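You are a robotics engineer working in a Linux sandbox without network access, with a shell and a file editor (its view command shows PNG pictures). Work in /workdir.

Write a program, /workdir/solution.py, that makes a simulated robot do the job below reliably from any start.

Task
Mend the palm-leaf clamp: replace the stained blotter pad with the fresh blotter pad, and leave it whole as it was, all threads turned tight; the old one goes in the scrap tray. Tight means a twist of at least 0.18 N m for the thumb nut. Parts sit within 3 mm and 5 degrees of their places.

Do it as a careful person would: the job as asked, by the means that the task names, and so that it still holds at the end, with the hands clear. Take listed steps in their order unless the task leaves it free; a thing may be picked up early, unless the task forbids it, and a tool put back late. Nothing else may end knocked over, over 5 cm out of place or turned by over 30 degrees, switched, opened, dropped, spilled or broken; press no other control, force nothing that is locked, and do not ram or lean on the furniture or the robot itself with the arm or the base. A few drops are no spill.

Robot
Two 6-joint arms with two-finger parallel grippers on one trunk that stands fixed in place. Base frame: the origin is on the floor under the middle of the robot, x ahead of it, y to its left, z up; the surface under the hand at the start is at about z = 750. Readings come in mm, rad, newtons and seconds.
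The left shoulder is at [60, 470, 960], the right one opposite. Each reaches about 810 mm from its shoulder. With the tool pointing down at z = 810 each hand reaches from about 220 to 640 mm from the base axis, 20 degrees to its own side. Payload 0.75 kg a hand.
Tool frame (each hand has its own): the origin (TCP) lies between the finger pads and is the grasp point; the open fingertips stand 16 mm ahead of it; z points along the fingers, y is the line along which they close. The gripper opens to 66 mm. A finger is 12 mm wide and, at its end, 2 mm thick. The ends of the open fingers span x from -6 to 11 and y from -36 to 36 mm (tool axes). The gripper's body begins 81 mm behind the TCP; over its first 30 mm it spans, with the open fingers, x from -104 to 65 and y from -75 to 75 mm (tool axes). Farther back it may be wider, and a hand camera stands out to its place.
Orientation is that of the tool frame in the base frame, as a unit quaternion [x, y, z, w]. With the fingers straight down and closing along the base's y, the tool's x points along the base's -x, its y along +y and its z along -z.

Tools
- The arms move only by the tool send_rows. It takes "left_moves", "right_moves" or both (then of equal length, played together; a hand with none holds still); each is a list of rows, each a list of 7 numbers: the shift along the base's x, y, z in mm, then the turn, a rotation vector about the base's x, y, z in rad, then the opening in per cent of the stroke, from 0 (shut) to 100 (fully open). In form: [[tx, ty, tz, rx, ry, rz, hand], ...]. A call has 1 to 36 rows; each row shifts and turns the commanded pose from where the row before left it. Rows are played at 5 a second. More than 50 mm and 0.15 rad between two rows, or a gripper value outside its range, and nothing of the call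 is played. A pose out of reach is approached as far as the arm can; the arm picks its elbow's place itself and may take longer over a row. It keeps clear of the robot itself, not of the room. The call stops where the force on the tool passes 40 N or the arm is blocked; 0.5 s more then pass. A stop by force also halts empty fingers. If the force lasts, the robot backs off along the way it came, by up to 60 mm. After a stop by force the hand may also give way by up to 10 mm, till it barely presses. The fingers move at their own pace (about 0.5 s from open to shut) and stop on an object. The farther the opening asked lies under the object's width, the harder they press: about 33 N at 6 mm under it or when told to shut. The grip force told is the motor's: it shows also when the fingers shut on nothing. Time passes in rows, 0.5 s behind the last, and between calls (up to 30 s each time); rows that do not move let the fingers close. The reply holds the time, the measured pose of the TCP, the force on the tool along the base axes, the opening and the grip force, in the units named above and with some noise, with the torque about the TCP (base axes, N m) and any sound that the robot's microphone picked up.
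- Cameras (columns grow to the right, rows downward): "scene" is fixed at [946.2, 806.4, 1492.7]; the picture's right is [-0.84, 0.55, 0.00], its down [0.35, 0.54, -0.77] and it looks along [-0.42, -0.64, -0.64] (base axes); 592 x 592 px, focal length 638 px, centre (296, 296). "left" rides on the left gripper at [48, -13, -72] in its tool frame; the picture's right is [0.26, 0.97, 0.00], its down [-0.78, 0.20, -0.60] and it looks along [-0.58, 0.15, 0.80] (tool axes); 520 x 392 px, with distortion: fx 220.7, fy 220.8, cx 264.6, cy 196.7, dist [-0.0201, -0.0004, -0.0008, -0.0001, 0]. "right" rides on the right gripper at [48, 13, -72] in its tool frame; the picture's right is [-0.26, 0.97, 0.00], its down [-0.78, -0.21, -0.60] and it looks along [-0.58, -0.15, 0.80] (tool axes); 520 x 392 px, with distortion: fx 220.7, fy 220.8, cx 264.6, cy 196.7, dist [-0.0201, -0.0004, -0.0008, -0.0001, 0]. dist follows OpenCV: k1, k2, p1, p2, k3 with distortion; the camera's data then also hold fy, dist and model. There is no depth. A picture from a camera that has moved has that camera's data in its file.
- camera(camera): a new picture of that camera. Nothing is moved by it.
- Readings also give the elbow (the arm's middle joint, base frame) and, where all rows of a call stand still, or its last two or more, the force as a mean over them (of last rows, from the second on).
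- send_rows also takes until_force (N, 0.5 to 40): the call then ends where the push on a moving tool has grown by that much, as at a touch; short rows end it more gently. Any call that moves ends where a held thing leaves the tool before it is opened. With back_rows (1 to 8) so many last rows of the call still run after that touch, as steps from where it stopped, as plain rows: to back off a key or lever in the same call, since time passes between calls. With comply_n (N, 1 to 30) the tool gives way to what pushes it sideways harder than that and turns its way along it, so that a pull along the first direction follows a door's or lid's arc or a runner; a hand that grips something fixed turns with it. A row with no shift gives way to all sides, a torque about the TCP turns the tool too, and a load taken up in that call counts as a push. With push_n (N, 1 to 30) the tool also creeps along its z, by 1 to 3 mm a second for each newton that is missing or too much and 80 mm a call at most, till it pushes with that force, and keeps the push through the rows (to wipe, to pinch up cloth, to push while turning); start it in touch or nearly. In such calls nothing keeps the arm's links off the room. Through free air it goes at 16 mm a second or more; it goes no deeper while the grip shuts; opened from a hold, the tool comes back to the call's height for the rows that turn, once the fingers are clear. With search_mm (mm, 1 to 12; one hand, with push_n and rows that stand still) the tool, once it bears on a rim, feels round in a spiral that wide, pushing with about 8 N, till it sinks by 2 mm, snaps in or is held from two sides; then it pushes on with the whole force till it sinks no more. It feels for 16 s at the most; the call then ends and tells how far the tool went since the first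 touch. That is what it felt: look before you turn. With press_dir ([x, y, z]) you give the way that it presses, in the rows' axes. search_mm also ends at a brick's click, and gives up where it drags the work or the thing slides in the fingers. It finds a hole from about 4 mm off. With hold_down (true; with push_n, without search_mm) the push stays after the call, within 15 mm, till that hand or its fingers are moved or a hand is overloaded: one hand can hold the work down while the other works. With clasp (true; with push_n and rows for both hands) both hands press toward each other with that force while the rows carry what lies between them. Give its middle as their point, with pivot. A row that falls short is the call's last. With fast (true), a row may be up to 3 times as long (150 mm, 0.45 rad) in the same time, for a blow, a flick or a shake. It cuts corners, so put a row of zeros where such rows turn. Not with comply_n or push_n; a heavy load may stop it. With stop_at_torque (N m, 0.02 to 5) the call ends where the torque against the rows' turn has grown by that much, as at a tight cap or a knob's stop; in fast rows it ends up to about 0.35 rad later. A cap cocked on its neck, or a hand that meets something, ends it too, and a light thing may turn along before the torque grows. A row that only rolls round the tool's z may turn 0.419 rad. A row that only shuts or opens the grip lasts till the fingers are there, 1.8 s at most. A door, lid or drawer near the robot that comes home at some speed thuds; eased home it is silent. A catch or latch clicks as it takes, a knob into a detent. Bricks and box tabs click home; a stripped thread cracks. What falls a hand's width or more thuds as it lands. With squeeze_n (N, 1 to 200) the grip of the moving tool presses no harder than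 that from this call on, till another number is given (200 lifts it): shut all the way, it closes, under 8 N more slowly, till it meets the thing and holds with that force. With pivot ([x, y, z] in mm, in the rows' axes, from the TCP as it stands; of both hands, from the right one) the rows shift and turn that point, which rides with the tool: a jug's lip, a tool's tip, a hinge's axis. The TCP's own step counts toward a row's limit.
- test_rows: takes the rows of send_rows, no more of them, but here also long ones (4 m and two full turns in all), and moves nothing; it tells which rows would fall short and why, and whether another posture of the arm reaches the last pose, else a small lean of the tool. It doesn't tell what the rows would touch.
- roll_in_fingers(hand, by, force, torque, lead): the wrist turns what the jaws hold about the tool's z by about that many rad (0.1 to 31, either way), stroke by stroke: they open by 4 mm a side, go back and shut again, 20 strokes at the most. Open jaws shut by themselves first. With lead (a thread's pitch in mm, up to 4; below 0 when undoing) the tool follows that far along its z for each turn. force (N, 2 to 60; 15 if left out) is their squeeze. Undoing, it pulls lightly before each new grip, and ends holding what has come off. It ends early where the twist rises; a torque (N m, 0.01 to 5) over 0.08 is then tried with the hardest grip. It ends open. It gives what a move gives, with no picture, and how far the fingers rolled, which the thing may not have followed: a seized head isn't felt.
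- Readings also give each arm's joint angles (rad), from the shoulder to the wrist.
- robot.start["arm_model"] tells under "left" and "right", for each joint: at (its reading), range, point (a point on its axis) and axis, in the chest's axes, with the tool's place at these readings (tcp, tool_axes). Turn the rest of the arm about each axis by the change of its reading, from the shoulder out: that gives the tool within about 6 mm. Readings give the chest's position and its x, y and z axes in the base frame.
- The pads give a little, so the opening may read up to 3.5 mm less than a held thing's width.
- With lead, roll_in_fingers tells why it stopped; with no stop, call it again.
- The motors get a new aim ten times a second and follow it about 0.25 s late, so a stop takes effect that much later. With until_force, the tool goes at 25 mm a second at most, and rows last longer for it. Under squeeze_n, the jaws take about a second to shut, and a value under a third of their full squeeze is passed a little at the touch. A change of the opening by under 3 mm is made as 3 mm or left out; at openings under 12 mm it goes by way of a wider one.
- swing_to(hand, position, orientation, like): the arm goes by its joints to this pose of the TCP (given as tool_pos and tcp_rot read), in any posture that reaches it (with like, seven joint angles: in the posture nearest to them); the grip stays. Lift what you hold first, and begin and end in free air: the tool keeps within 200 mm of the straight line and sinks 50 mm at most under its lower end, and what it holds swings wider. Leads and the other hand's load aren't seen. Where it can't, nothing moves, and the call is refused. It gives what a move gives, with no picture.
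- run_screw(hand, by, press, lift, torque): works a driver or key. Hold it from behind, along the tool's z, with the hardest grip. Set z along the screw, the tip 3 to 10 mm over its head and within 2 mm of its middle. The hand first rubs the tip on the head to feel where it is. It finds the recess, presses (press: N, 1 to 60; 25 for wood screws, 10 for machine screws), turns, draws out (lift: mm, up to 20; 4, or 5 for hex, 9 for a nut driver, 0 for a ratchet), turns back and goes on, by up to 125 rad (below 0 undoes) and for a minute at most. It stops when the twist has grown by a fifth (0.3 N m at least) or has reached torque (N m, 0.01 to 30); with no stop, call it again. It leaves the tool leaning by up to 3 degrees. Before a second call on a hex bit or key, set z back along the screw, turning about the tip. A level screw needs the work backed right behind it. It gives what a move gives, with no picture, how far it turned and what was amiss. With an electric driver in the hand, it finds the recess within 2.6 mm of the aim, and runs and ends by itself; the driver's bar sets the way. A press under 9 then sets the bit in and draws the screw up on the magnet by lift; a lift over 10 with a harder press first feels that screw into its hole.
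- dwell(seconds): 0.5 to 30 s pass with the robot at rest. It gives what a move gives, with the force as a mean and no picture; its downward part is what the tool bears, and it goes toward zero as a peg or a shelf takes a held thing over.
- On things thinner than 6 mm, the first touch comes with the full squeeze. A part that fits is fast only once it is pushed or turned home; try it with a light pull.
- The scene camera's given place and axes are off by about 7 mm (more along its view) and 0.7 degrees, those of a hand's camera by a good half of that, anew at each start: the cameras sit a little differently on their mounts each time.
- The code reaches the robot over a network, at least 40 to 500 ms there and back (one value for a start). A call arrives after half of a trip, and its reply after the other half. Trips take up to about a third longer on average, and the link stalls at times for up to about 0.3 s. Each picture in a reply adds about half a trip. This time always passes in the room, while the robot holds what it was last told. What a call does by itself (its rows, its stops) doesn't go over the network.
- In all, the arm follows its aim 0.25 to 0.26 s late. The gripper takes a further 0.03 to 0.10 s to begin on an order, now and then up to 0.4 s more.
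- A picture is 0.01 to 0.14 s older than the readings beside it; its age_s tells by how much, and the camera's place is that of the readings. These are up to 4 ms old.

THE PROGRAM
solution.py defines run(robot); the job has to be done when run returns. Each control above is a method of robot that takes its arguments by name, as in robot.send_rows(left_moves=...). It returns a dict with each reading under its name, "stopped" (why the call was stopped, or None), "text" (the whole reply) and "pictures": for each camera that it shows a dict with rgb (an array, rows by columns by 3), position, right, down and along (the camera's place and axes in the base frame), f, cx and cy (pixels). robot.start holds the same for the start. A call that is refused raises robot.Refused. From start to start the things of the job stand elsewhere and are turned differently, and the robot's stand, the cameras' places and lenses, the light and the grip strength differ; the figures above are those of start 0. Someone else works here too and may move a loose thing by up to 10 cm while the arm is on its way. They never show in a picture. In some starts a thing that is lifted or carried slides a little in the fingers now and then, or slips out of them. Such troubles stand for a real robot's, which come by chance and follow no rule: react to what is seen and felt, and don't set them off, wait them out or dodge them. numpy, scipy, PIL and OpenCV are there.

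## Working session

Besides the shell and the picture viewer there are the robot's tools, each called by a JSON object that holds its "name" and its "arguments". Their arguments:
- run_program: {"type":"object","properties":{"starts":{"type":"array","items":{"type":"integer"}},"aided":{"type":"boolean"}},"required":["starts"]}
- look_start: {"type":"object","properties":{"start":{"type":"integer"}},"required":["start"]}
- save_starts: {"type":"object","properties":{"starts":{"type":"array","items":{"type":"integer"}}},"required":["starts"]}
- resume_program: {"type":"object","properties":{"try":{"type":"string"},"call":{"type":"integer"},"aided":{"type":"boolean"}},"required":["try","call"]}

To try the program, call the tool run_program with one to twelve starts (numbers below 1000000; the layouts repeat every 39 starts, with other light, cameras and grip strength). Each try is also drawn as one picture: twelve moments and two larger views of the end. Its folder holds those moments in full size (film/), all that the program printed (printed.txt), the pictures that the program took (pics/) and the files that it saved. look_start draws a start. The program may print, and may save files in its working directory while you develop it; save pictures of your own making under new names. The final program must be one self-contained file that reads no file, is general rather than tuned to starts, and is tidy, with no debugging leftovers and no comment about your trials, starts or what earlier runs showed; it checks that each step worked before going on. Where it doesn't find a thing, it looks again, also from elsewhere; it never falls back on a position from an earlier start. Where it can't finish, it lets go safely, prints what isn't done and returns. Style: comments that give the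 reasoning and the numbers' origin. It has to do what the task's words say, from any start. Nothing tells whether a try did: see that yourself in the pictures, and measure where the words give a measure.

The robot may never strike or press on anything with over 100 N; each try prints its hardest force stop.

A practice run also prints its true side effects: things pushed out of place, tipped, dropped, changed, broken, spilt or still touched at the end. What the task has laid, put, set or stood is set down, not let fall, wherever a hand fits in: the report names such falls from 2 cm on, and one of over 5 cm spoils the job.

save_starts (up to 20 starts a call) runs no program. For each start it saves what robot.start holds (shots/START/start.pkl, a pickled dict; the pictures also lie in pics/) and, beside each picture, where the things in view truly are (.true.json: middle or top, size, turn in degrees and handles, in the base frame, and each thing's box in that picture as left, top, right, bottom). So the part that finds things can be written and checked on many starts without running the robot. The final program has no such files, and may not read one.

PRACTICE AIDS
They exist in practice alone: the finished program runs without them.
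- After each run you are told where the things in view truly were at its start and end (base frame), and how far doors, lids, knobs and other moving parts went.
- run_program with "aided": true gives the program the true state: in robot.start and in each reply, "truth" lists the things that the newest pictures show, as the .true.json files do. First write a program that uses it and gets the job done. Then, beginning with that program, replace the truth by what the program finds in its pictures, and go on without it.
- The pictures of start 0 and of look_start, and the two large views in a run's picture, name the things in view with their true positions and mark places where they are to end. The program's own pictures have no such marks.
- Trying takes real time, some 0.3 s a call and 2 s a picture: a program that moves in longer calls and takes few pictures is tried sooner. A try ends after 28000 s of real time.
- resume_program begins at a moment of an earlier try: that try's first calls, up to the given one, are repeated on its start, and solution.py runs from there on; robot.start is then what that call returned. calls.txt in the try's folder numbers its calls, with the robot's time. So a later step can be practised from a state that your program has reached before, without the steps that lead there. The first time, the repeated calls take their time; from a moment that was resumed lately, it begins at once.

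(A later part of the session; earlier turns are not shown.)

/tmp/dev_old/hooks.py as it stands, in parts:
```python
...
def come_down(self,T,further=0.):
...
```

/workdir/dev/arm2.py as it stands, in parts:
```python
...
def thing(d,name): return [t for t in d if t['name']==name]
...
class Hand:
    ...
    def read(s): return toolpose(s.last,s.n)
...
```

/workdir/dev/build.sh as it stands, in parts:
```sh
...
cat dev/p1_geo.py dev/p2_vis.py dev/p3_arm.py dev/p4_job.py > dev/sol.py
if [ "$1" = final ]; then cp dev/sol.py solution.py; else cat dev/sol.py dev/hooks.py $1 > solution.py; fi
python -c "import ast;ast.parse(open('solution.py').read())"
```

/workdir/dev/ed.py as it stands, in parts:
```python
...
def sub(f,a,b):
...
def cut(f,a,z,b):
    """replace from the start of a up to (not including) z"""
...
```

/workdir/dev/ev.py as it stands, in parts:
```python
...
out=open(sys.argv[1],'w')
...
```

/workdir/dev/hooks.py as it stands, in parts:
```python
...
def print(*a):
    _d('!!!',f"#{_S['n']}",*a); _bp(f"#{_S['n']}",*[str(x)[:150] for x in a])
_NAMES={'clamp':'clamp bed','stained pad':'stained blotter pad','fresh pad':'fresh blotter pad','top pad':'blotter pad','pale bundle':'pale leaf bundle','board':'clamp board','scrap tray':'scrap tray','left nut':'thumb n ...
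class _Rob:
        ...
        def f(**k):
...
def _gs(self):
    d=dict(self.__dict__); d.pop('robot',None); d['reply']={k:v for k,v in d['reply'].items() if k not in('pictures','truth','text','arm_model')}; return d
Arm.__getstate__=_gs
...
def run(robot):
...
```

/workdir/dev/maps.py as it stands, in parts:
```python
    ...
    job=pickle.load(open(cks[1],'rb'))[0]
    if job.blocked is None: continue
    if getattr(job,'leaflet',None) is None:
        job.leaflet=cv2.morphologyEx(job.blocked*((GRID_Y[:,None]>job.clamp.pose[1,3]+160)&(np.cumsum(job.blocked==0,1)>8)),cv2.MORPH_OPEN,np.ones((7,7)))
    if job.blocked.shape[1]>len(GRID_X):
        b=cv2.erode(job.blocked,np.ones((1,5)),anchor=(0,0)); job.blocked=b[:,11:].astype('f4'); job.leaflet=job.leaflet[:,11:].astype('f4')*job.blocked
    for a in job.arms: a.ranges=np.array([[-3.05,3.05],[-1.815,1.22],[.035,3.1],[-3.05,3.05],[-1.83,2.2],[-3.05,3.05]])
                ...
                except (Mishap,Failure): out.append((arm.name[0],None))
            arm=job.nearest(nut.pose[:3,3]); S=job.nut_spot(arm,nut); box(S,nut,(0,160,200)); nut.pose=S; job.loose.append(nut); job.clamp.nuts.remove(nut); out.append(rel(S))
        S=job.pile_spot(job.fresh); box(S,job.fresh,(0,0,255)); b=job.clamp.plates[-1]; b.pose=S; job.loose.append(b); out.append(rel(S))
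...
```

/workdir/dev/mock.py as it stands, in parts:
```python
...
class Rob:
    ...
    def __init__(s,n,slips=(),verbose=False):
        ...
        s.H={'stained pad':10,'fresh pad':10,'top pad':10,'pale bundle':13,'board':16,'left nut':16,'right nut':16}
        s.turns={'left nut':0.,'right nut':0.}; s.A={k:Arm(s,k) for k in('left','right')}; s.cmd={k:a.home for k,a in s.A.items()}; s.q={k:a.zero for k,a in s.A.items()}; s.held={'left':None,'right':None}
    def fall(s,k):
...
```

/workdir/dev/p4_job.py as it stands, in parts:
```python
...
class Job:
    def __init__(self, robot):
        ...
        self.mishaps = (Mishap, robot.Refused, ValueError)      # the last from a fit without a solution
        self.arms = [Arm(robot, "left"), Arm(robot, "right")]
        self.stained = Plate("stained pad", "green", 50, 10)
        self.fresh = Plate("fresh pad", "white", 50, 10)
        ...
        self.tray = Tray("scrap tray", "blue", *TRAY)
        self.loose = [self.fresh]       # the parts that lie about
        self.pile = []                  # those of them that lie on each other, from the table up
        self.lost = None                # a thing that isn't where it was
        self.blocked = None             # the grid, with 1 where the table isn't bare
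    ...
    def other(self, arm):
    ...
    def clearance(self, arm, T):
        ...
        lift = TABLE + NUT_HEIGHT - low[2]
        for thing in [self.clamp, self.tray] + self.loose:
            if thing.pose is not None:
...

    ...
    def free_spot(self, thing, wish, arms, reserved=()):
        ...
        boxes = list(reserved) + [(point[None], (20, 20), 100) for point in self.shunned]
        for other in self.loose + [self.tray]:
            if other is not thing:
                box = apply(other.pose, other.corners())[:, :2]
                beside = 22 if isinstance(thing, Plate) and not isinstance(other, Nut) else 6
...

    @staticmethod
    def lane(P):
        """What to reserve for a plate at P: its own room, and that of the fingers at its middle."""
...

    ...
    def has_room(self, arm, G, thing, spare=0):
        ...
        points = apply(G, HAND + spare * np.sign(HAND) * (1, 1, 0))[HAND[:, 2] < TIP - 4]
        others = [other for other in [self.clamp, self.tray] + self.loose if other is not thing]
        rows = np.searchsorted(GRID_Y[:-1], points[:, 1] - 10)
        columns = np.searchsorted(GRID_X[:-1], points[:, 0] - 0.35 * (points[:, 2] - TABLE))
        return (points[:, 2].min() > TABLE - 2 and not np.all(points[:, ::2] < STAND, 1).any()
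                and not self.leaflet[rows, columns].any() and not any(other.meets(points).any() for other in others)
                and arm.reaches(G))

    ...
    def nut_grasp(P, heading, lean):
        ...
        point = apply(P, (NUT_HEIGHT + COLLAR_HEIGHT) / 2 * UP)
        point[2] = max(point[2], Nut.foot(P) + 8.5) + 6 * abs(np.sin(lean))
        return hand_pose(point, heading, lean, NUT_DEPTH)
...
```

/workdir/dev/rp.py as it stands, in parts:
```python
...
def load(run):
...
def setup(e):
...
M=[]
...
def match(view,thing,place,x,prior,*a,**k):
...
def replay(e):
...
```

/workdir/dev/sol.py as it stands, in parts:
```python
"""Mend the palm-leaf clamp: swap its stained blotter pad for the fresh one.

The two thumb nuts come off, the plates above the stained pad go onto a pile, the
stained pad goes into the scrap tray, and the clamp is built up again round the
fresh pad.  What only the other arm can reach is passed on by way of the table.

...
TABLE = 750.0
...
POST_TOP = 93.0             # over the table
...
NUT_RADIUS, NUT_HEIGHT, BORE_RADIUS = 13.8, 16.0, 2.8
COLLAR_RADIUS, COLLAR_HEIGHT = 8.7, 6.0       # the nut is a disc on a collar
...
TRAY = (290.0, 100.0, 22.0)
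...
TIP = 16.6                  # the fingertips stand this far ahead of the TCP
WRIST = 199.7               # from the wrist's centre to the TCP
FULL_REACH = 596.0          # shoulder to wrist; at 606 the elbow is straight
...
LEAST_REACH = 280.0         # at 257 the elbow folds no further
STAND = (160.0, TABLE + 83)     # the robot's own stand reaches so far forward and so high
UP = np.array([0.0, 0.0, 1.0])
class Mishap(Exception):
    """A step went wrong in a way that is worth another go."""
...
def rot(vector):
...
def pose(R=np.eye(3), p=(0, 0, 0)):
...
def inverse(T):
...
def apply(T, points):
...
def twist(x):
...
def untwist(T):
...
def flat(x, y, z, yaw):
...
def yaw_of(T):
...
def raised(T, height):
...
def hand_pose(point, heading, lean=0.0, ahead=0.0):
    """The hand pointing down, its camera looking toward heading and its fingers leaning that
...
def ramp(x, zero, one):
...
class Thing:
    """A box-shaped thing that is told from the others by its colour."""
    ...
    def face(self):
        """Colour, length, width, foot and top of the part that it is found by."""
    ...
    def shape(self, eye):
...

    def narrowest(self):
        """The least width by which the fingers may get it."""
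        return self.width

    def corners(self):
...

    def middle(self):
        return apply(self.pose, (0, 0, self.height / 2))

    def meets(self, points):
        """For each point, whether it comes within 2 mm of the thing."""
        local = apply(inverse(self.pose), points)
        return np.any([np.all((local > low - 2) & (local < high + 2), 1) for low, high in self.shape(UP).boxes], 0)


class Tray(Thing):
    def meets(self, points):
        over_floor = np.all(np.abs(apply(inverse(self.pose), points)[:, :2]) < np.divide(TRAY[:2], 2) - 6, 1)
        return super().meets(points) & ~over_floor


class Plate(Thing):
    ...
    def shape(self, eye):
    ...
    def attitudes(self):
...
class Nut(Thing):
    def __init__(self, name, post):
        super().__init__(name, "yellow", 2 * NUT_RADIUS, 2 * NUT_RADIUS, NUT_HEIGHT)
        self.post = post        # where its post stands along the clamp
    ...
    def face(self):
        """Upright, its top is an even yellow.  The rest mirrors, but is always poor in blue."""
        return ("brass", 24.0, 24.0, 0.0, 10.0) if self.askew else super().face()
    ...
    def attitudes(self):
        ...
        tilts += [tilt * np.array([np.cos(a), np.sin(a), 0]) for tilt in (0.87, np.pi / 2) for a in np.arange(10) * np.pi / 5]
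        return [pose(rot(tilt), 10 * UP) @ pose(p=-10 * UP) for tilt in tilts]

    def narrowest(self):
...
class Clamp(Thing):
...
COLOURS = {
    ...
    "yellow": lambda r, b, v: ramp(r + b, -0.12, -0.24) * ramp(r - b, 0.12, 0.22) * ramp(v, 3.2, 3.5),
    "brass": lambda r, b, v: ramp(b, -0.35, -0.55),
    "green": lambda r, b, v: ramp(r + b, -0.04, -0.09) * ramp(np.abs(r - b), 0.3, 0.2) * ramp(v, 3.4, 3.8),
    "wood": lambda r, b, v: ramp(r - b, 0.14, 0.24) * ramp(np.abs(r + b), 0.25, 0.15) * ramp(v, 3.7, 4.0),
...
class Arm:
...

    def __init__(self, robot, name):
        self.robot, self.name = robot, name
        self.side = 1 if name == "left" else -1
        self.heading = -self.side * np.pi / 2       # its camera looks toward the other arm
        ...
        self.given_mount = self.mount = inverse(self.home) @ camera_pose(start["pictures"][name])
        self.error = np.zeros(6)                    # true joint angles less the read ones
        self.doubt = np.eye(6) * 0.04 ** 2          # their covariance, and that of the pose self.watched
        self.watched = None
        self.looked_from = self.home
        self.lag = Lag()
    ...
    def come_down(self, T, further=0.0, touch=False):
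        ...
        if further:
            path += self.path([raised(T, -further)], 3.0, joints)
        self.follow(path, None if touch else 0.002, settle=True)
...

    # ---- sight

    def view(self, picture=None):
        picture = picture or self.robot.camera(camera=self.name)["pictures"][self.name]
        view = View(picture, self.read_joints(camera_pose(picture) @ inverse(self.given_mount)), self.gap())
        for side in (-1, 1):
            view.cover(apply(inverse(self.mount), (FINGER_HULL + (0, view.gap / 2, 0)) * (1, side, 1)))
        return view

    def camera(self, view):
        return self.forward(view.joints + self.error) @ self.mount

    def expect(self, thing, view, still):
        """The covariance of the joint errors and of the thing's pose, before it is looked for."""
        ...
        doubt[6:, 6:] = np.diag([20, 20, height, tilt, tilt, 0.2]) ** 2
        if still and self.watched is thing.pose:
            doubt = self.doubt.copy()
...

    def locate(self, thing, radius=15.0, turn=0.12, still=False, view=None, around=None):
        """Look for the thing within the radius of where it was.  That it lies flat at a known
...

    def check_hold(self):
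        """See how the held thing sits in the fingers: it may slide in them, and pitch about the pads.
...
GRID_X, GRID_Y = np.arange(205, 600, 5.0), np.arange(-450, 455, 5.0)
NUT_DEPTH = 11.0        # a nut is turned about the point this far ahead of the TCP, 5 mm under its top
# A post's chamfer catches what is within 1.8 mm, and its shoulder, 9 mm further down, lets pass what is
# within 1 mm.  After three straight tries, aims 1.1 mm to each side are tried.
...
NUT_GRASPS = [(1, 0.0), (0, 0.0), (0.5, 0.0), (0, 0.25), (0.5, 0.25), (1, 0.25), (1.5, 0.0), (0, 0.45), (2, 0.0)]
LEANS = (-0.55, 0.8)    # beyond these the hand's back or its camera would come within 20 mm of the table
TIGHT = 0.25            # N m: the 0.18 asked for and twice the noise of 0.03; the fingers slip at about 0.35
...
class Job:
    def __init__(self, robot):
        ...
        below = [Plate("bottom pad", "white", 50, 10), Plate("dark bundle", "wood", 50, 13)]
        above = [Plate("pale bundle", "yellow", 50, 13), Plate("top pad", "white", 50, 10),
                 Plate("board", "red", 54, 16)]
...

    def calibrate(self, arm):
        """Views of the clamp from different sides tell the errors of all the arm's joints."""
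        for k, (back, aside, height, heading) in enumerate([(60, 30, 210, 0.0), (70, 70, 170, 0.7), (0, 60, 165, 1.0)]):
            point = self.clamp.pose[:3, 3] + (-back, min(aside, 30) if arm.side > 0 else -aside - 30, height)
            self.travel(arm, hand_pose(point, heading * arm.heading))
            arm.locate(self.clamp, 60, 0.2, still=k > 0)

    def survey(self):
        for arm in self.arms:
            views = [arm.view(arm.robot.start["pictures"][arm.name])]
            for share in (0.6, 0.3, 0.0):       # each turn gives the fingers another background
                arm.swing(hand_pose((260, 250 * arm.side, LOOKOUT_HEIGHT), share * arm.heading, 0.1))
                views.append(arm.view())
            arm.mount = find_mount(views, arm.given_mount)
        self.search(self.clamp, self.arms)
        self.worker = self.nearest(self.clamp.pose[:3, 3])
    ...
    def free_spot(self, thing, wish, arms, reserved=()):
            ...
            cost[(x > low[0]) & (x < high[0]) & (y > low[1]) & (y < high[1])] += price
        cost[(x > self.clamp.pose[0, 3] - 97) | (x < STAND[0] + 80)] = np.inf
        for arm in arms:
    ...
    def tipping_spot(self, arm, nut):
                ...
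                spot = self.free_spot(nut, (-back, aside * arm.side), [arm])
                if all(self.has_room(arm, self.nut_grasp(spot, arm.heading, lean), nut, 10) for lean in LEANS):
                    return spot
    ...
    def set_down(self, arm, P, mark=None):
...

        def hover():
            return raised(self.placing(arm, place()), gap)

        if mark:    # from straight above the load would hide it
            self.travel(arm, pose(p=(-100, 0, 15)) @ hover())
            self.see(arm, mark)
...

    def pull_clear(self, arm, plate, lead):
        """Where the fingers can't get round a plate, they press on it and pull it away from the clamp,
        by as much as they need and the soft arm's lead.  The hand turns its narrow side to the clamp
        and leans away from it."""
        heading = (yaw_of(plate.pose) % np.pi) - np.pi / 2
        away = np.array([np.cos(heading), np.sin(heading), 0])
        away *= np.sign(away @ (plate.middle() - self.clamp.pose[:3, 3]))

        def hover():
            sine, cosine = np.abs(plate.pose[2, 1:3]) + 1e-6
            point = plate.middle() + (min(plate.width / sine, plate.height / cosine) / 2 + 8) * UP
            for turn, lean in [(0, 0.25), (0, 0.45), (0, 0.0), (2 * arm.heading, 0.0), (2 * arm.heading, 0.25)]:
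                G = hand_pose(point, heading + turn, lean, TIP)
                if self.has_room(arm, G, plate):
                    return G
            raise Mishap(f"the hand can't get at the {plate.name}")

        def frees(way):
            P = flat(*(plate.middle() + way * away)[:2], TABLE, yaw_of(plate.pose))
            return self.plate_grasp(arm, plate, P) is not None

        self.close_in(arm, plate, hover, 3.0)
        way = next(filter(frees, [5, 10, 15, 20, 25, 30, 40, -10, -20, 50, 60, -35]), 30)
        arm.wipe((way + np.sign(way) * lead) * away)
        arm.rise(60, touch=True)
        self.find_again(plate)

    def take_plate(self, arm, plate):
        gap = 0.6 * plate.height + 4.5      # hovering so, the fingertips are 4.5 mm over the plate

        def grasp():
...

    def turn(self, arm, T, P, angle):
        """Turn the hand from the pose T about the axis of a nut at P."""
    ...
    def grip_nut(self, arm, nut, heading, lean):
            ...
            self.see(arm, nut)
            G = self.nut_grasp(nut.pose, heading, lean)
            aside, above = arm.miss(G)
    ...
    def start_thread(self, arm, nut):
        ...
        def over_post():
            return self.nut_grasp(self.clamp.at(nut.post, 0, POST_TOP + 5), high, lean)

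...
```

```bash
cd /workdir && cat > /tmp/e1.py <<'EOF'
import sys; sys.path.insert(0,'dev')
from ed import *
# ---- vision
sub(v,'''    def meets(self, points):
        """For each point, whether it comes within 2 mm of the thing."""
        local = apply(inverse(self.pose), points)
        return np.any([np.all((local > low - 2) & (local < high + 2), 1) for low, high in self.shape(UP).boxes], 0)


class Tray(Thing):
    def meets(self, points):
        over_floor = np.all(np.abs(apply(inverse(self.pose), points)[:, :2]) < np.divide(TRAY[:2], 2) - 6, 1)
        return super().meets(points) & ~over_floor
''','''    def meets(self, points, margin=2.0, boxes=None):
        """For each point, whether it comes within the margin of the thing."""
        local = apply(inverse(self.pose), points)
        return np.any([np.all((local > low - margin) & (local < high + margin), 1)
                       for low, high in boxes or self.shape(UP).boxes], 0)

    def could_be_seen(self, T, eye, others):
        """Whether, at T, it would rest on something and the others wouldn't hide it from the eye."""
        points, sight = apply(T, self.hull()), np.linspace(apply(T, self.height / 2 * UP), eye, 200)
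        rests = abs(points[:, 2].min() - TABLE) < 7 or any(
            Thing.meets(other, points, 7, [other.corners()[[0, -1]]]).any() for other in others)
        return rests and not any(other.meets(sight, 0).any() for other in others)


class Tray(Thing):
    def meets(self, points, margin=2.0):
        over_floor = np.all(np.abs(apply(inverse(self.pose), points)[:, :2]) < np.divide(TRAY[:2], 2) - 4 - margin, 1)
        return super().meets(points, margin) & ~over_floor
''')
sub(v,'''    def meets(self, points):
        return np.linalg.norm(points - self.middle(), axis=1) < NUT_RADIUS + 3

    @staticmethod
    def foot(P):
        """The height of its lowest point, if it stands at P."""
        edges = np.array([(0, COLLAR_RADIUS), (COLLAR_HEIGHT, NUT_RADIUS), (NUT_HEIGHT, NUT_RADIUS)])
        return P[2, 3] + np.min(edges @ (P[2, 2], -np.hypot(*P[:2, 2])))
''','''    def meets(self, points, margin=2.0):
        return np.linalg.norm(points - self.middle(), axis=1) < NUT_RADIUS + 1 + margin

    def hull(self):
        return np.array([(radius * np.cos(a), radius * np.sin(a), z) for a in np.arange(24) * np.pi / 12
                         for radius, z in ((COLLAR_RADIUS, 0), (NUT_RADIUS, COLLAR_HEIGHT), (NUT_RADIUS, NUT_HEIGHT))])
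''')
sub(v,'''    def middle(self):
''','''    def foot(self, P):
        """The height of its lowest point, if it is at P."""
        return apply(P, self.hull())[:, 2].min()

    def middle(self):
''')
sub(v,'''        super().__init__(name, "yellow", 2 * NUT_RADIUS''','''        super().__init__(name, "gold", 2 * NUT_RADIUS''')
sub(v,'''        """Upright, its top is an even yellow.  The rest mirrors, but is always poor in blue."""''',
      '''        """Upright, its top is an even gold.  The rest mirrors, but is always poor in blue."""''')
sub(v,'''    "brass": lambda r, b, v: ramp(b, -0.35, -0.55),
''','''    "glare": lambda r, b, v: ramp(v, 5.38, 5.46),       # metal that mirrors a lamp
    "gold": lambda *logs: np.maximum(COLOURS["yellow"](*logs), COLOURS["glare"](*logs)),
    "brass": lambda r, b, v: np.maximum(ramp(b, -0.35, -0.55), COLOURS["glare"](r, b, v)),
''')
sub(v,'''        return [pose(rot(tilt), 10 * UP) @ pose(p=-10 * UP) for tilt in tilts]
''','''        return [pose(rot(tilt), 10 * UP) @ pose(p=-10 * UP) for tilt in tilts]
''')
# ---- arm
sub(r,'''    def __init__(self, robot, name):
        self.robot, self.name = robot, name
''','''    def __init__(self, robot, name, placed):
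        self.robot, self.name = robot, name
        self.placed = placed                        # the things on the table
''')
sub(r,'''        self.error = np.zeros(6)                    # true joint angles less the read ones
        self.doubt = np.eye(6) * 0.04 ** 2          # their covariance, and that of the pose self.watched
        self.watched = None
''','''        self.error, self.doubt = self.unseen()      # true less read joint angles; their covariance
        self.watched = None                         # the last pose seen, which self.doubt then also covers
''')
sub(r,'''    # ---- sight

''','''    # ---- sight

    def unseen(self):
        """The joints' errors before anything is seen: they turn the hand by degrees, but shift it by a few mm only."""
        joints = self.solve(hand_pose((400, 100 * self.side, TABLE + 100), self.heading), self.zero)
        shifts = self.forward(joints, True)[1][:3] / np.array([[5.0], [5.0], [2.5]])
        return np.zeros(6), np.linalg.inv(np.eye(6) / 0.04 ** 2 + shifts.T @ shifts)

''')
sub(r,'''            view.cover(apply(inverse(self.mount), (FINGER_HULL + (0, view.gap / 2, 0)) * (1, side, 1)))
        return view
''','''            view.cover(apply(inverse(self.mount), (FINGER_HULL + (0, view.gap / 2, 0)) * (1, side, 1)))
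        stand = [(x, y, STAND[1]) for x in (STAND[0] - 100, STAND[0]) for y in range(-550, 551, 20)]
        view.cover(apply(inverse(self.camera(view)), stand))
        return view
''')
cut(r,'    def expect(self, thing, view, still):','        if still and self.watched','''    def expect(self, thing, guess, view, still):
        """The covariance of the joint errors and of the thing's pose, before it is looked for at the guess."""
        doubt = np.zeros((12, 12))
        doubt[:6, :6] = self.doubt[:6, :6]
        height = 4.0 if isinstance(thing, Nut) else 25 if thing.askew else 0.1      # a nut's height on its thread is open
        tilt = 0.2 if thing.askew else 0.001
        doubt[6:, 6:] = np.diag([20, 20, height, tilt, tilt, 0.2]) ** 2
        doubt[6:9, 6:9] = guess[:3, :3].T @ doubt[6:9, 6:9] @ guess[:3, :3]
''')
cut(r,'    def locate(self, thing, radius','    def check_hold','''    def guesses(self, thing, view, around, radius, turn):
        """Poses to begin a fit from.  A thing that has fallen may lie on any of the others."""
        count = 0 if isinstance(thing, Nut) else int(turn / 0.06)
        yaws = (np.pi / 2 if thing.pose is None else yaw_of(thing.pose)) + 0.06 * np.arange(-count, count + 1)
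        if not thing.askew:     # a mostly hidden thing gives no patch, so its last pose is tried as well
            patches = candidates(view, self.camera(view), thing, thing.rest, around, radius, yaws)
            return [guess for _, guess in patches] + [thing.pose] * (thing.pose is not None)
        others = self.others(thing)
        levels = {TABLE} | {5 * round((other.pose[2, 3] + other.face()[4]) / 5) for other in others
                            if not isinstance(other, (Nut, Tray))}
        patches = [patch for level in levels for patch in candidates(view, self.camera(view), thing, level, around, radius, yaws)]
        patches.sort(key=lambda patch: -patch[0] - thing.could_be_seen(patch[1], self.camera(view)[:3, 3], others))
        return [thing.pose] + [raised(P @ attitude, P[2, 3] - thing.foot(P @ attitude))
                               for _, P in patches[:3] for attitude in thing.attitudes()]

    def others(self, thing):
        return [other for other in self.placed if other is not thing and other.pose is not None]

    def locate(self, thing, radius=15.0, turn=0.12, still=False, view=None, around=None):
        """Look for the thing within the radius of where it was.  That it lies flat at a known
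        height also tells how the hand truly stands, and if it has lain still since it was
        last seen, so does its shift in the picture: a Kalman filter on joint errors and pose."""
        view = view or self.view()
        if self.held:
            view.cover(apply(inverse(self.mount) @ self.hold, self.held.hull()))
        if thing.askew and thing.twin:
            view.cover(apply(inverse(self.camera(view)) @ thing.twin.pose, thing.twin.hull()))
        sightings = []
        for guess in self.guesses(thing, view, thing.pose[:2, 3] if around is None else around, radius, turn):
            origin = thing.pose if still else guess
            prior = np.linalg.inv(self.expect(thing, origin, view, still))

            def place(x):
                return inverse(self.forward(view.joints + self.error + x[:6]) @ self.mount) @ origin @ twist(x[6:])

            x = np.r_[np.zeros(6), untwist(inverse(origin) @ guess)]
            expected = None if thing.pose is None or thing.askew else np.r_[x[:6], untwist(inverse(origin) @ thing.pose)]
            x, information, score = match(view, thing, place, x, prior, expected)
            T = origin @ twist(x[6:])
            if thing.askew and score > MATCHED:     # with height and tilt open, a fair fit may be a false one
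                vague = np.diag(np.linalg.inv(information[6:, 6:]))[:3].max() > 3.0 ** 2
                score -= 0.08 + 0.15 * vague + 0.15 * (not thing.could_be_seen(T, self.camera(view)[:3, 3], self.others(thing)))
            twin = thing.twin and np.all(np.abs(thing.twin.pose[:3, 3] - T[:3, 3]) < (20, 20, 7))
            if score > MATCHED and x @ prior @ x < 200 and not twin:
                # Upside down, a nut shows all the edges of an upright one, and more.
                sightings.append((score + 0.06 * (T[2, 2] < -0.9), T, x[:6], information))
                if not thing.askew or guess is thing.pose and score > 0.82 and radius < 20:
                    break
        if sightings:
            _, T, error, information = max(sightings, key=lambda sighting: sighting[0])
            thing.pose = T if T[2, 2] < np.cos(0.05) else flat(*T[:3, 3], yaw_of(T))
            self.error = self.error + error
            self.doubt, self.watched = np.linalg.inv(information), thing.pose
            self.looked_from = self.forward(view.joints)
        return bool(sightings)

''')
sub(r,'''self.path([raised(T, -further)], 3.0, joints)''','''self.path([raised(T, -further)], 2.0, joints)''')
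# ---- job
sub(j,'''        self.arms = [Arm(robot, "left"), Arm(robot, "right")]
''','')
sub(j,'''        self.loose = [self.fresh]       # the parts that lie about
        self.pile = []                  # those of them that lie on each other, from the table up
''','''        self.placed = [self.clamp, self.tray, self.fresh]       # all that is neither held nor on the clamp
        self.arms = [Arm(robot, name, self.placed) for name in ("left", "right")]
        self.pile = []                  # the plates that lie on each other, from the table up
''')
s=open(j).read()
s=s.replace('for thing in [self.clamp, self.tray] + self.loose:','for thing in self.placed:').replace('''        for other in self.loose + [self.tray]:
            if other is not thing:
''','''        for other in self.placed:
            if other not in (thing, self.clamp):
''').replace('''        others = [other for other in [self.clamp, self.tray] + self.loose if other is not thing]
''','').replace('for other in others)\n                and arm.reaches','for other in arm.others(thing))\n                and arm.reaches').replace('self.loose','self.placed')
s=s.replace('''    @staticmethod
    def nut_grasp(P, heading, lean):''','''    def nut_grasp(self, P, heading, lean):''').replace('Nut.foot(P)','self.nuts[0].foot(P)')
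open(j,'w').write(s)
EOF
python /tmp/e1.py && cat dev/ed.py && sed -n '/    def see(self/,/near = attempt/p' dev/p4_job.py && cat dev/rp.py
```

```text
g,v,r,j='dev/p1_geo.py','dev/p2_vis.py','dev/p3_arm.py','dev/p4_job.py'
def sub(f,a,b):
    s=open(f).read(); assert s.count(a)==1,(f,a[:80],s.count(a)); open(f,'w').write(s.replace(a,b))
def cut(f,a,z,b):
    """replace from the start of a up to (not including) z"""
    s=open(f).read(); assert s.count(a)==1,(f,a[:80],s.count(a)); i=s.index(a); k=s.index(z,i+1); open(f,'w').write(s[:i]+b+s[k:])
    def see(self, arm, thing):
        """Look at a thing from where the hand stands; someone may have moved it by 100 mm."""
        if not (arm.locate(thing) or arm.locate(thing, 130, np.pi / 2)):
            self.lost = thing
            raise Mishap(f"the {thing.name} isn't where it was")

    def close_in(self, arm, thing, hover, within):
        """Bring the hand to hover(), which depends on the thing's pose, looking again at each stage."""
        for attempt in range(7):
            near = attempt > 0 and arm.miss(hover())[0] < 15 and apart(arm.tool(), hover())[1] < 0.2
"""Replay of logged sightings with the present dev/sol.py.  rp.py RUN cols scale n1 n2 ... (no n: all, text only)"""
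import sys,glob,pickle,cv2,numpy as np
sys.path.insert(0,'/workdir/dev')
import sol
from sol import *
from mont import mont
np.set_printoptions(precision=2,suppress=True,linewidth=200)
def load(run):
    return pickle.load(open(sorted(glob.glob('/workdir/runs/'+run+'*'))[0]+'/log.pkl','rb'))
def picture(e):
    p=dict(e['pic']); p['rgb']=cv2.imdecode(p['rgb'],1); return p
def setup(e):
    arm,thing=pickle.loads(e['state'])
    view=View(picture(e),e['joints'],e['gap'])
    for side in (-1, 1):
        view.cover(apply(inverse(arm.mount), (FINGER_HULL + (0, view.gap / 2, 0)) * (1, side, 1)))
    return arm,thing,view
M=[]
_m=sol.match
def match(view,thing,place,x,prior,*a,**k):
    r=_m(view,thing,place,x,prior,*a,**k); M.append((place(x),place(r[0]),round(float(r[2]),2),int(r[0]@prior@r[0]))); return r
sol.match=match
def draw(view,thing,Ts,k=2,colour=False):
    im=view.rgb[...,::-1].astype('u1')
    if colour: im=cv2.cvtColor((255*view.colour(thing.face()[0])).astype('u1'),8)
    im=cv2.resize(im,None,fx=k,fy=k,interpolation=cv2.INTER_CUBIC)
    for T,c in Ts:
        eye=inverse(T)[:3,3]; p=thing.shape(eye).seen_from(eye)[0]; p=apply(T,p); p=p[view.shows(p)]
        for u in (view.project(p)+.5)*k-.5: cv2.circle(im,tuple((u*4).round().astype(int)),3,c,-1,cv2.LINE_AA,2)
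    return im
def replay(e):
    arm,thing,view=setup(e); M.clear()
    if e['kind']=='locate':
        ok=arm.locate(thing,*e['args'],view=view,around=e['around']); P=thing.pose
    else:
        arm.view=lambda:view
        try: ok=arm.check_hold()
        except Mishap: ok=False
        P=arm.held_pose()
    return arm,thing,view,ok,P
if __name__=='__main__':
    log=load(sys.argv[1]); want=[a for a in sys.argv[4:]]; ims=[]
    for e in log:
        if want and str(e['n']) not in want and str(e['n'])+'c' not in want: continue
        arm,thing,view,ok,P=replay(e)
        print(e['n'],e['kind'],thing.name,ok,[m[2:] for m in M],*([] if P is None else [P[:3,3].round(1),round(np.degrees(yaw_of(P)),1)]))
        if want:
            Ts=[(max(M,key=lambda m:m[2])[1],(0,255,0) if ok else (0,0,255))] if M else []
            if ok and thing.name=='clamp' and thing.bare_posts():
                P2=on_posts(view,arm.camera(view),thing); print('   posts',untwist(inverse(thing.pose)@P2)[[0,1,5]]*[1,1,57.3],P2[:2,3]); Ts=[(inverse(arm.camera(view))@P2,(0,255,0))]
            im=draw(view,thing,Ts); cv2.putText(im,str(e['n']),(5,30),0,1,(0,255,255),2); ims.append(im)
            if str(e['n'])+'c' in want: ims.append(draw(view,thing,Ts,colour=True))
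    if want: mont(ims,int(sys.argv[2]),'/workdir/v/a.png',float(sys.argv[3])/2)
```

```bash
cd /workdir && cat > /tmp/e2.py <<'EOF'
import sys,re; sys.path.insert(0,'dev')
from ed import *
sub(r,'''        stand = [(x, y, STAND[1]) for x in (STAND[0] - 100, STAND[0]) for y in range(-550, 551, 20)]
        view.cover(apply(inverse(self.camera(view)), stand))
''','')
sub(g,'''STAND = (160.0, TABLE + 83)     # the robot's own stand reaches so far forward and so high''',
'''STAND = (165.0, TABLE + 108)    # the robot keeps its hands off its own stand, so far forward and so high''')
# the grasp of a nut belongs to the nut
cut(j,'    def nut_grasp(self, P, heading, lean):','    def turn(self','')
sub(j,'''NUT_DEPTH = 11.0        # a nut is turned about the point this far ahead of the TCP, 5 mm under its top
''','')
sub(g,'''WRIST = 199.7 ''','''NUT_DEPTH = 11.0            # a nut is turned about the point this far ahead of the TCP, 5 mm under its top
WRIST = 199.7 ''')
sub(v,'''    def narrowest(self):
        return self.height if self.askew else self.width
''','''    def grasp(self, heading, lean, P=None):
        """The hand on the middle of its disc, were it at P; the fingertips stay 3 mm over what it lies on."""
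        P = self.pose if P is None else P
        point = apply(P, (NUT_HEIGHT + COLLAR_HEIGHT) / 2 * UP)
        point[2] = max(point[2], self.foot(P) + 8.5) + 6 * abs(np.sin(lean))
        return hand_pose(point, heading, lean, NUT_DEPTH)

    def narrowest(self):
        return self.height if self.askew else self.width
''')
s=open(j).read()
s=s.replace('self.nut_grasp(nut.pose, ','nut.grasp(').replace('self.nut_grasp(spot, arm.heading, lean)','nut.grasp(arm.heading, lean, spot)')
s=s.replace('self.nut_grasp(self.clamp.at(nut.post, 0, POST_TOP + 5), high, lean)','nut.grasp(high, lean, self.clamp.at(nut.post, 0, POST_TOP + 5))')
assert 'nut_grasp' not in s
open(j,'w').write(s)
sub(j,'''        def hover():
            return raised(nut.grasp(heading, lean), 6)
''','''        def hover():
            if nut in self.placed and not self.has_room(arm, nut.grasp(heading, lean), nut):
                raise Mishap(f"the {nut.name} has moved to where the hand has no room")
            return raised(nut.grasp(heading, lean), 6)
''')
cut(j,'    def calibrate(self, arm):','    def survey','''    def calibrate(self, arm):
        """Three views of the clamp from different sides tell the errors of all the arm's joints.
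        A view that doesn't bear out the earlier ones throws doubt on those."""
        agreeing = 0
        for back, aside, height, heading in [(60, 30, 210, 0.0), (70, 70, 170, 0.7), (0, 60, 165, 1.0)] * 3:
            point = self.clamp.pose[:3, 3] + (-back, min(aside, 30) if arm.side > 0 else -aside - 30, height)
            self.travel(arm, hand_pose(point, heading * arm.heading))
            agreeing = agreeing + 1 if arm.locate(self.clamp, 60, 0.2, still=agreeing > 0) else 0
            if agreeing >= 3 and heading == 1:
                return
            if not agreeing:
                arm.error, arm.doubt = arm.unseen()
        raise Mishap("the views of the clamp don't agree")

''')
sub(j,"(x < STAND[0] + 80)]","(x < STAND[0] + 85)]")
s=open(j).read().replace('(-170, ','(-150, '); open(j,'w').write(s)
cut(j,'    def pull_clear(self, arm, plate, lead):','    def take_plate','''    def pull_clear(self, arm, plate, lead):
        """Where the fingers can't get round a plate, they press on it and pull it sideways, by as much as
        they need and the soft arm's lead.  The hand stands across the plate and leans to where there is room."""
        heading = (yaw_of(plate.pose) % np.pi) - np.pi / 2
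        across = np.array([np.cos(heading), np.sin(heading), 0])

        def hover():
            sine, cosine = np.abs(plate.pose[2, 1:3]) + 1e-6
            point = plate.middle() + (min(plate.width / sine, plate.height / cosine) / 2 + 8) * UP
            for spare in (20, 10, 0):
                for turn, lean in PRESSES:
                    G = hand_pose(point, heading + turn * arm.heading, lean, TIP)
                    if self.has_room(arm, G, plate, spare):
                        return G
            raise Mishap(f"the hand can't get at the {plate.name}")

        def frees(way):
            P = flat(*(plate.middle() + way * across)[:2], TABLE, yaw_of(plate.pose))
            return self.plate_grasp(arm, plate, P) is not None

        self.travel(arm, raised(hover(), 45))
        arm.locate(plate)       # from here the fingers may hide too much of it, and the last sight will do
        arm.come_down(hover())
        toward_lane = 30 * np.sign(self.clamp.pose[0, 3] - 140 - plate.pose[0, 3])
        way = next(filter(frees, sorted(range(-65, 70, 10), key=abs)), toward_lane)
        arm.wipe((way + np.sign(way) * lead) * across)
        arm.rise(60, touch=True)
        self.find_again(plate)

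''')
sub(j,'''LEANS = (-0.55, 0.8) ''','''# Ways to press on a plate, likewise; the share of the heading counts from straight across the plate.
PRESSES = [(0, 0.0), (0, 0.25), (0, -0.25), (0, 0.45), (0, -0.45), (2, 0.0), (2, 0.25)]
LEANS = (-0.55, 0.8) ''')
# dev tools
sub('dev/hooks.py',"d.pop('robot',None); d['reply']","d.pop('robot',None); d['reply']")
sub('dev/mock.py',"Arm(s,k) for","Arm(s,k,[]) for")
sub('dev/rp.py',"""    arm,thing=pickle.loads(e['state'])
""","""    arm,thing=pickle.loads(e['state'])
    if isinstance(thing,Nut): thing.colour='gold'
    if not hasattr(arm,'placed'): arm.placed=e.get('placed',[])
""")
sub('dev/rp.py',"""    return pickle.load(open(sorted(glob.glob('/workdir/runs/'+run+'*'))[0]+'/log.pkl','rb'))
""","""    d=sorted(glob.glob('/workdir/runs/'+run+'*'))[0]; log=pickle.load(open(d+'/log.pkl','rb')); Job.look_over=Job.finish
    if run[:3]<'030':      # older logs don't hold the things round about: take those of the next recovery
        cks=sorted(int(f.split('_')[-1][:-4]) for f in glob.glob(d+'/ck_*.pkl')); J={}
        for e in log:
            n=max([c for c in cks if c<=e['n']]); J[n]=J.get(n) or pickle.load(open(f'{d}/ck_{n}.pkl','rb'))[0]; job=J[n]
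            name=pickle.loads(e['state'])[1].name; cl=job.clamp
            e['placed']=[t for t in [cl,job.tray]+job.loose if t.name!=name]
    return log
""")
s=open('dev/maps.py').read().replace("job.loose.append","job.placed.append").replace("    if job.blocked is None: continue\n","    if job.blocked is None: continue\n    if not hasattr(job,'placed'):\n        job.placed=[job.clamp,job.tray]+job.loose\n        for a in job.arms: a.placed=job.placed\n"); open('dev/maps.py','w').write(s)
s=open('dev/chaos.py').read().replace("self.loose","self.placed"); open('dev/chaos.py','w').write(s)
EOF
python /tmp/e2.py && dev/build.sh && python dev/mock.py 0 | tail -1 | cut -c1-150 && python dev/maps.py 029 | cut -c1-190 | sed -E "s/\('[lr]', //g; s/\)\)/)/g"
```

```text
646 1246 827 {'left nut': np.float64(-0.28269445707510654), 'right nut': np.float64(-0.30127646823974696)} {'clamp': array([410.,  65., 750.]), 'fresh
029_start39 [405.  65.] [(-140, 0), (-140, -99), (-100, 30), (-115, -14), (-140, -99), (-100, -14), (-150, 155), (-150, -114)]
029_start40 [457. 113.] [(-142, 2), (-202, -147), (-202, -37), (-167, 2), (-202, -147), (-117, 37), (-167, 117), (-152, -147)]
029_start41 [504. 106.] [(-138, -1), None), (-208, 83), (-138, -1), None), (-223, 128), (-158, 143), (-168, -126)]
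029_start43 [412. 115.] [(-141, 0), None), (-101, 35), (-116, -9), None), (-101, -9), (-151, 105), (-151, -164)]
029_start48 [491. 104.] [(-141, 1), (-201, -148), (-201, 76), (-141, 1), (-201, -148), (-216, 121), (-151, 136), (-176, -133)]
029_start49 [409. 113.] [(-138, 1), None), (-108, 41), (-138, -28), None), (-108, -3), (-158, 106), (-148, -163)]
029_start50 [497. 176.] [(-142, 0), None), (-217, 109), (-117, 0), None), (-217, 64), (-152, 89), (-162, -195)]
029_start51 [409.  11.] [(-139, 29), (-139, -60), (-99, 44), None), (-139, -60), (-99, -145), (-149, 209), (-149, -60)]
029_start53 [450.  59.] [(-140, 0), (-170, -99), (-200, 105), (-140, 0), (-170, -99), (-200, 60), (-150, 165), (-165, -104)]
029_start61 [404. -34.] [(-138, 99), (-138, 0), (-98, 144), None), (-138, 0), (-98, -110), (-148, -185), (-148, 84)]
029_start68 [455. 162.] [(-139, -2), None), (-199, 37), (-114, 27), None), (-199, -7), (-149, 97), (-149, -197)]
029_start69 [402. 160.] [(-117, 0), None), (-102, -144), (-117, 0), None), (-102, -69), (-132, 85), (-152, -204)]
```

View /workdir/v/a.png

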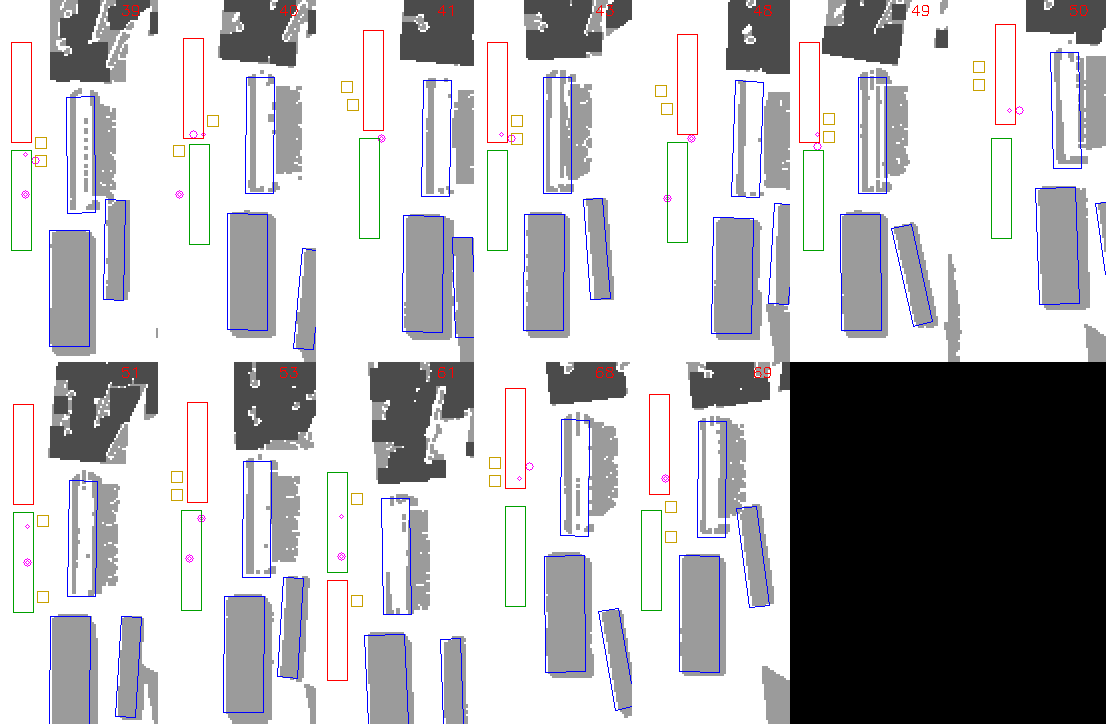

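```bash
cd /workdir; cat > dev/t6.py <<'EOF'
"""sequential replay of the first sightings with the present prior"""
import sys; sys.path.insert(0,'/workdir/dev')
from rp import *
for d in sorted(sum((glob.glob('/workdir/runs/'+a+'*') for a in sys.argv[1:]),[])):
    run=d.split('/')[-1]; A={}; C=None; out=[]
    for e in load(run):
        if e['n']>46 or e['kind']!='locate': break
        arm,thing,view=setup(e)
        if arm.name not in A: arm.error,arm.doubt=arm.unseen(); A[arm.name]=arm
        arm=A[arm.name]
        if thing.name=='clamp': C=thing=C or thing
        M.clear(); ok=arm.locate(thing,*e['args'],view=view,around=e['around'])
        tr=[t['centre'] for t in e['truth'] or [] if t['name']=={'clamp':'clamp bed','fresh pad':'fresh blotter pad'}.get(thing.name,'thumb nut' if 'nut' in thing.name else thing.name) and 'centre' in t]
        o=min([thing.pose[:2,3]-t[:2] for t in tr],key=np.linalg.norm).round().astype(int) if tr and ok else (0,0)
        out.append(f"{arm.name[0]}{thing.name[0]}{'' if ok else '!'}{max([m[2] for m in M]+[0]):.2f}".replace('0.','.').replace('1.00','')+(f"({o[0]},{o[1]})" if len(out) in(3,8,9) else ''))
    print(run[4:],*out[:11])
EOF
python dev/t6.py 029_start4 > /tmp/a1 & python dev/t6.py 029_start3 029_start5 029_start6 > /tmp/a2; wait; cat /tmp/a1 /tmp/a2
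```

```text
start40 lc.91 lc lc lc(-1,-1) rc.99 rc.99 rc rs.94 rf.99(0,-2) ll(-1,-1) ll
start41 lc lc.99 lc.99 lc(1,-1) rc.99 rc.99 rc.74 rs.95 rf.94(-2,-2) ll(0,-1) ll
start43 lc lc lc lc(2,1) rc.97 rc.99 rc rs.94 rf.91(-2,-4) ll(3,1) ll
start48 lc.98 lc lc lc(-11,-4) rc.99 rc.96 rc.90 rs.95 rf.87(-5,-7) ll(-11,-3) ll
start49 lc lc lc.98 lc.99(0,-2) rc.97 rc.99 rc rs.95 rf.96(1,-5) ll(0,-4) ll
start39 lc lc lc.99 lc(-3,0) rc.99 rc rc!.68 rs.91 rf.98(-4,0) ll(-4,-2) ll
start50 lc.97 lc lc.99 lc.96(4,3) rc.99 rc!.55 rc.79 rs.97 rf!.71(0,0) ll(5,3) ll
start51 lc lc lc lc(2,-2) rc rc rc.95 rs.93 rf.93(1,-6) ll(1,-2) ll
start53 lc lc lc lc(-6,-3) rc.90 rc rc.99 rs.88 rf(-8,-3) ll(-6,-2) ll
start61 lc rc.99 rc rc.97(-3,-2) lc lc lc.92 rs.94 rf.97(-1,-2) ll(3,-7) ll
start68 lc lc lc lc.99(-3,-1) rc.99 rc.90 rc rs.91 rf.90(3,0) ll(-2,0) ll
start69 lc.97 lc.99 lc.99 lc.98(-3,-3) rc.92 rc!.00 rc.98 rs.96 rf.97(-2,-1) ll(-3,-4) ll
```

```bash
cd /workdir && cat > dev/t7.py <<'EOF'
"""replay of the askew sightings against the truth"""
import sys,time; sys.path.insert(0,'/workdir/dev')
from rp import *
NAMES={'stained pad':'stained blotter pad','fresh pad':'fresh blotter pad','top pad':'blotter pad','pale bundle':'pale leaf bundle','board':'clamp board','left nut':'thumb nut','right nut':'thumb nut'}
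for d in sorted(sum((glob.glob('/workdir/runs/'+a+'*') for a in sys.argv[1:]),[])):
    run=d.split('/')[-1]; out=[]
    for e in load(run):
        if e['kind']!='locate' or not pickle.loads(e['state'])[1].askew: continue
        t0=time.process_time(); arm,thing,view,ok,P=replay(e)
        tr=[t for t in e['truth'] or [] if t['name']==NAMES[thing.name] and 'centre' in t]
        def off(P):
            c=apply(P,thing.height/2*UP); t=min(tr,key=lambda t:np.linalg.norm(c-t['centre'])) if tr else None
            if t is None: return 'X'
            dd=c-t['centre']; tilt=np.degrees(np.arccos(P[2,2]))
            return 'g' if np.hypot(*dd[:2])<22 and abs(dd[2])<5 and min(abs(tilt-t['tilt']),abs(180-tilt-t['tilt']) if isinstance(thing,Plate) else 99)<12 else 'B'
        print(run,e['n'],thing.name.replace(' ','_'),'old',off(e['pose']) if e['ok'] else '-','new',off(P) if ok else '-','raw',max([m[2] for m in M]+[0]),'r',e['args'][0],f't {time.process_time()-t0:.1f}',flush=True)
EOF
python dev/t7.py 029_start4 028_start1 028_start2 028_start6 > /tmp/b1 & python dev/t7.py 029_start51 029_start69 028_start3 028_start5 027 > /tmp/b2; wait; cat /tmp/b1 /tmp/b2 | awk '{k=($3 ~ /nut/)?"nut":"plate"; c[k" "$5"->"$7]++} END {for (x in c) print x,c[x]}' | sort; cat /tmp/b1 /tmp/b2 | awk '$7=="B"||$7=="X"||($5=="g"&&$7!="g")' | head -40
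```

```text
nut -->- 15
nut B->- 18
nut B->B 2
nut B->g 5
nut X->X 8
nut g->- 1
nut g->B 6
nut g->g 81
plate -->- 24
plate B->- 7
plate B->B 1
plate B->g 2
plate X->- 5
plate X->X 76
plate g->- 1
plate g->g 262
028_start10 217 right_nut old X new X raw 0.97 r 130 t 3.0
028_start10 221 right_nut old X new X raw 1.0 r 15.0 t 2.8
028_start10 223 right_nut old X new X raw 0.95 r 15.0 t 1.9
028_start10 225 right_nut old X new X raw 0.95 r 15.0 t 1.9
028_start10 227 right_nut old X new X raw 0.91 r 15.0 t 2.0
028_start10 229 right_nut old X new X raw 0.93 r 15.0 t 1.9
028_start10 231 right_nut old X new X raw 0.94 r 15.0 t 1.9
028_start10 233 right_nut old X new X raw 0.95 r 15.0 t 1.9
028_start16 115 left_nut old g new B raw 0.93 r 130 t 2.9
028_start16 208 right_nut old g new B raw 1.0 r 130 t 2.9
028_start22 118 left_nut old g new B raw 1.0 r 130 t 2.8
028_start22 297 top_pad old X new X raw 1.0 r 15.0 t 0.1
028_start22 299 top_pad old X new X raw 0.91 r 15.0 t 0.2
028_start22 301 top_pad old X new X raw 1.0 r 15.0 t 0.1
028_start22 427 stained_pad old g new - raw 0.55 r 130 t 3.6
028_start29 240 board old X new X raw 1.0 r 130 t 2.1
028_start29 244 board old X new X raw 1.0 r 15.0 t 0.1
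028_start29 246 board old X new X raw 0.93 r 15.0 t 0.2
028_start29 288 top_pad old X new X raw 0.99 r 130 t 2.6
028_start29 292 top_pad old X new X raw 0.96 r 15.0 t 0.1
028_start29 294 top_pad old X new X raw 0.89 r 15.0 t 1.8
028_start29 297 top_pad old X new X raw 1.0 r 130 t 3.0
028_start29 304 top_pad old X new X raw 1.0 r 15.0 t 0.1
028_start29 308 top_pad old X new X raw 0.99 r 15.0 t 2.0
028_start29 311 top_pad old X new X raw 1.0 r 130 t 2.7
028_start29 318 top_pad old X new X raw 1.0 r 15.0 t 0.1
028_start29 320 top_pad old X new X raw 0.97 r 15.0 t 1.6
028_start29 322 top_pad old X new X raw 0.98 r 15.0 t 1.5
028_start29 325 top_pad old X new X raw 1.0 r 130 t 2.7
028_start29 334 top_pad old X new X raw 1.0 r 15.0 t 0.1
028_start29 336 top_pad old X new X raw 1.0 r 15.0 t 0.1
028_start29 380 pale_bundle old X new X raw 1.0 r 130 t 3.5
028_start29 384 pale_bundle old X new X raw 1.0 r 15.0 t 0.1
028_start29 386 pale_bundle old X new X raw 1.0 r 15.0 t 0.1
028_start29 389 pale_bundle old X new X raw 1.0 r 130 t 2.4
028_start29 393 pale_bundle old X new X raw 1.0 r 15.0 t 0.1
028_start29 395 pale_bundle old X new X raw 1.0 r 15.0 t 0.1
028_start29 398 pale_bundle old X new X raw 1.0 r 130 t 2.5
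028_start29 402 pale_bundle old X new X raw 1.0 r 15.0 t 0.1
028_start29 404 pale_bundle old X new X raw 1.0 r 15.0 t 0.1
```

```bash
cd /workdir && cat /tmp/b1 /tmp/b2 | awk '$7=="B"||($5=="g"&&$7!="g")' | cut -d' ' -f1-9; python dev/rq.py 4 0.8 028_start16:115,208 028_start22:118,427 028_start10:217,221 2>&1 >/dev/null | tail -3
```

```text
028_start16 115 left_nut old g new B raw 0.93
028_start16 208 right_nut old g new B raw 1.0
028_start22 118 left_nut old g new B raw 1.0
028_start22 427 stained_pad old g new - raw 0.55
029_start40 547 left_nut old B new B raw 0.97
029_start41 308 right_nut old g new - raw 0.94
029_start41 722 right_nut old g new B raw 0.91
029_start49 287 stained_pad old B new B raw 0.81
028_start3 112 left_nut old g new B raw 1.0
028_start38 132 left_nut old g new B raw 1.0
028_start38 333 right_nut old B new B raw 0.99
```

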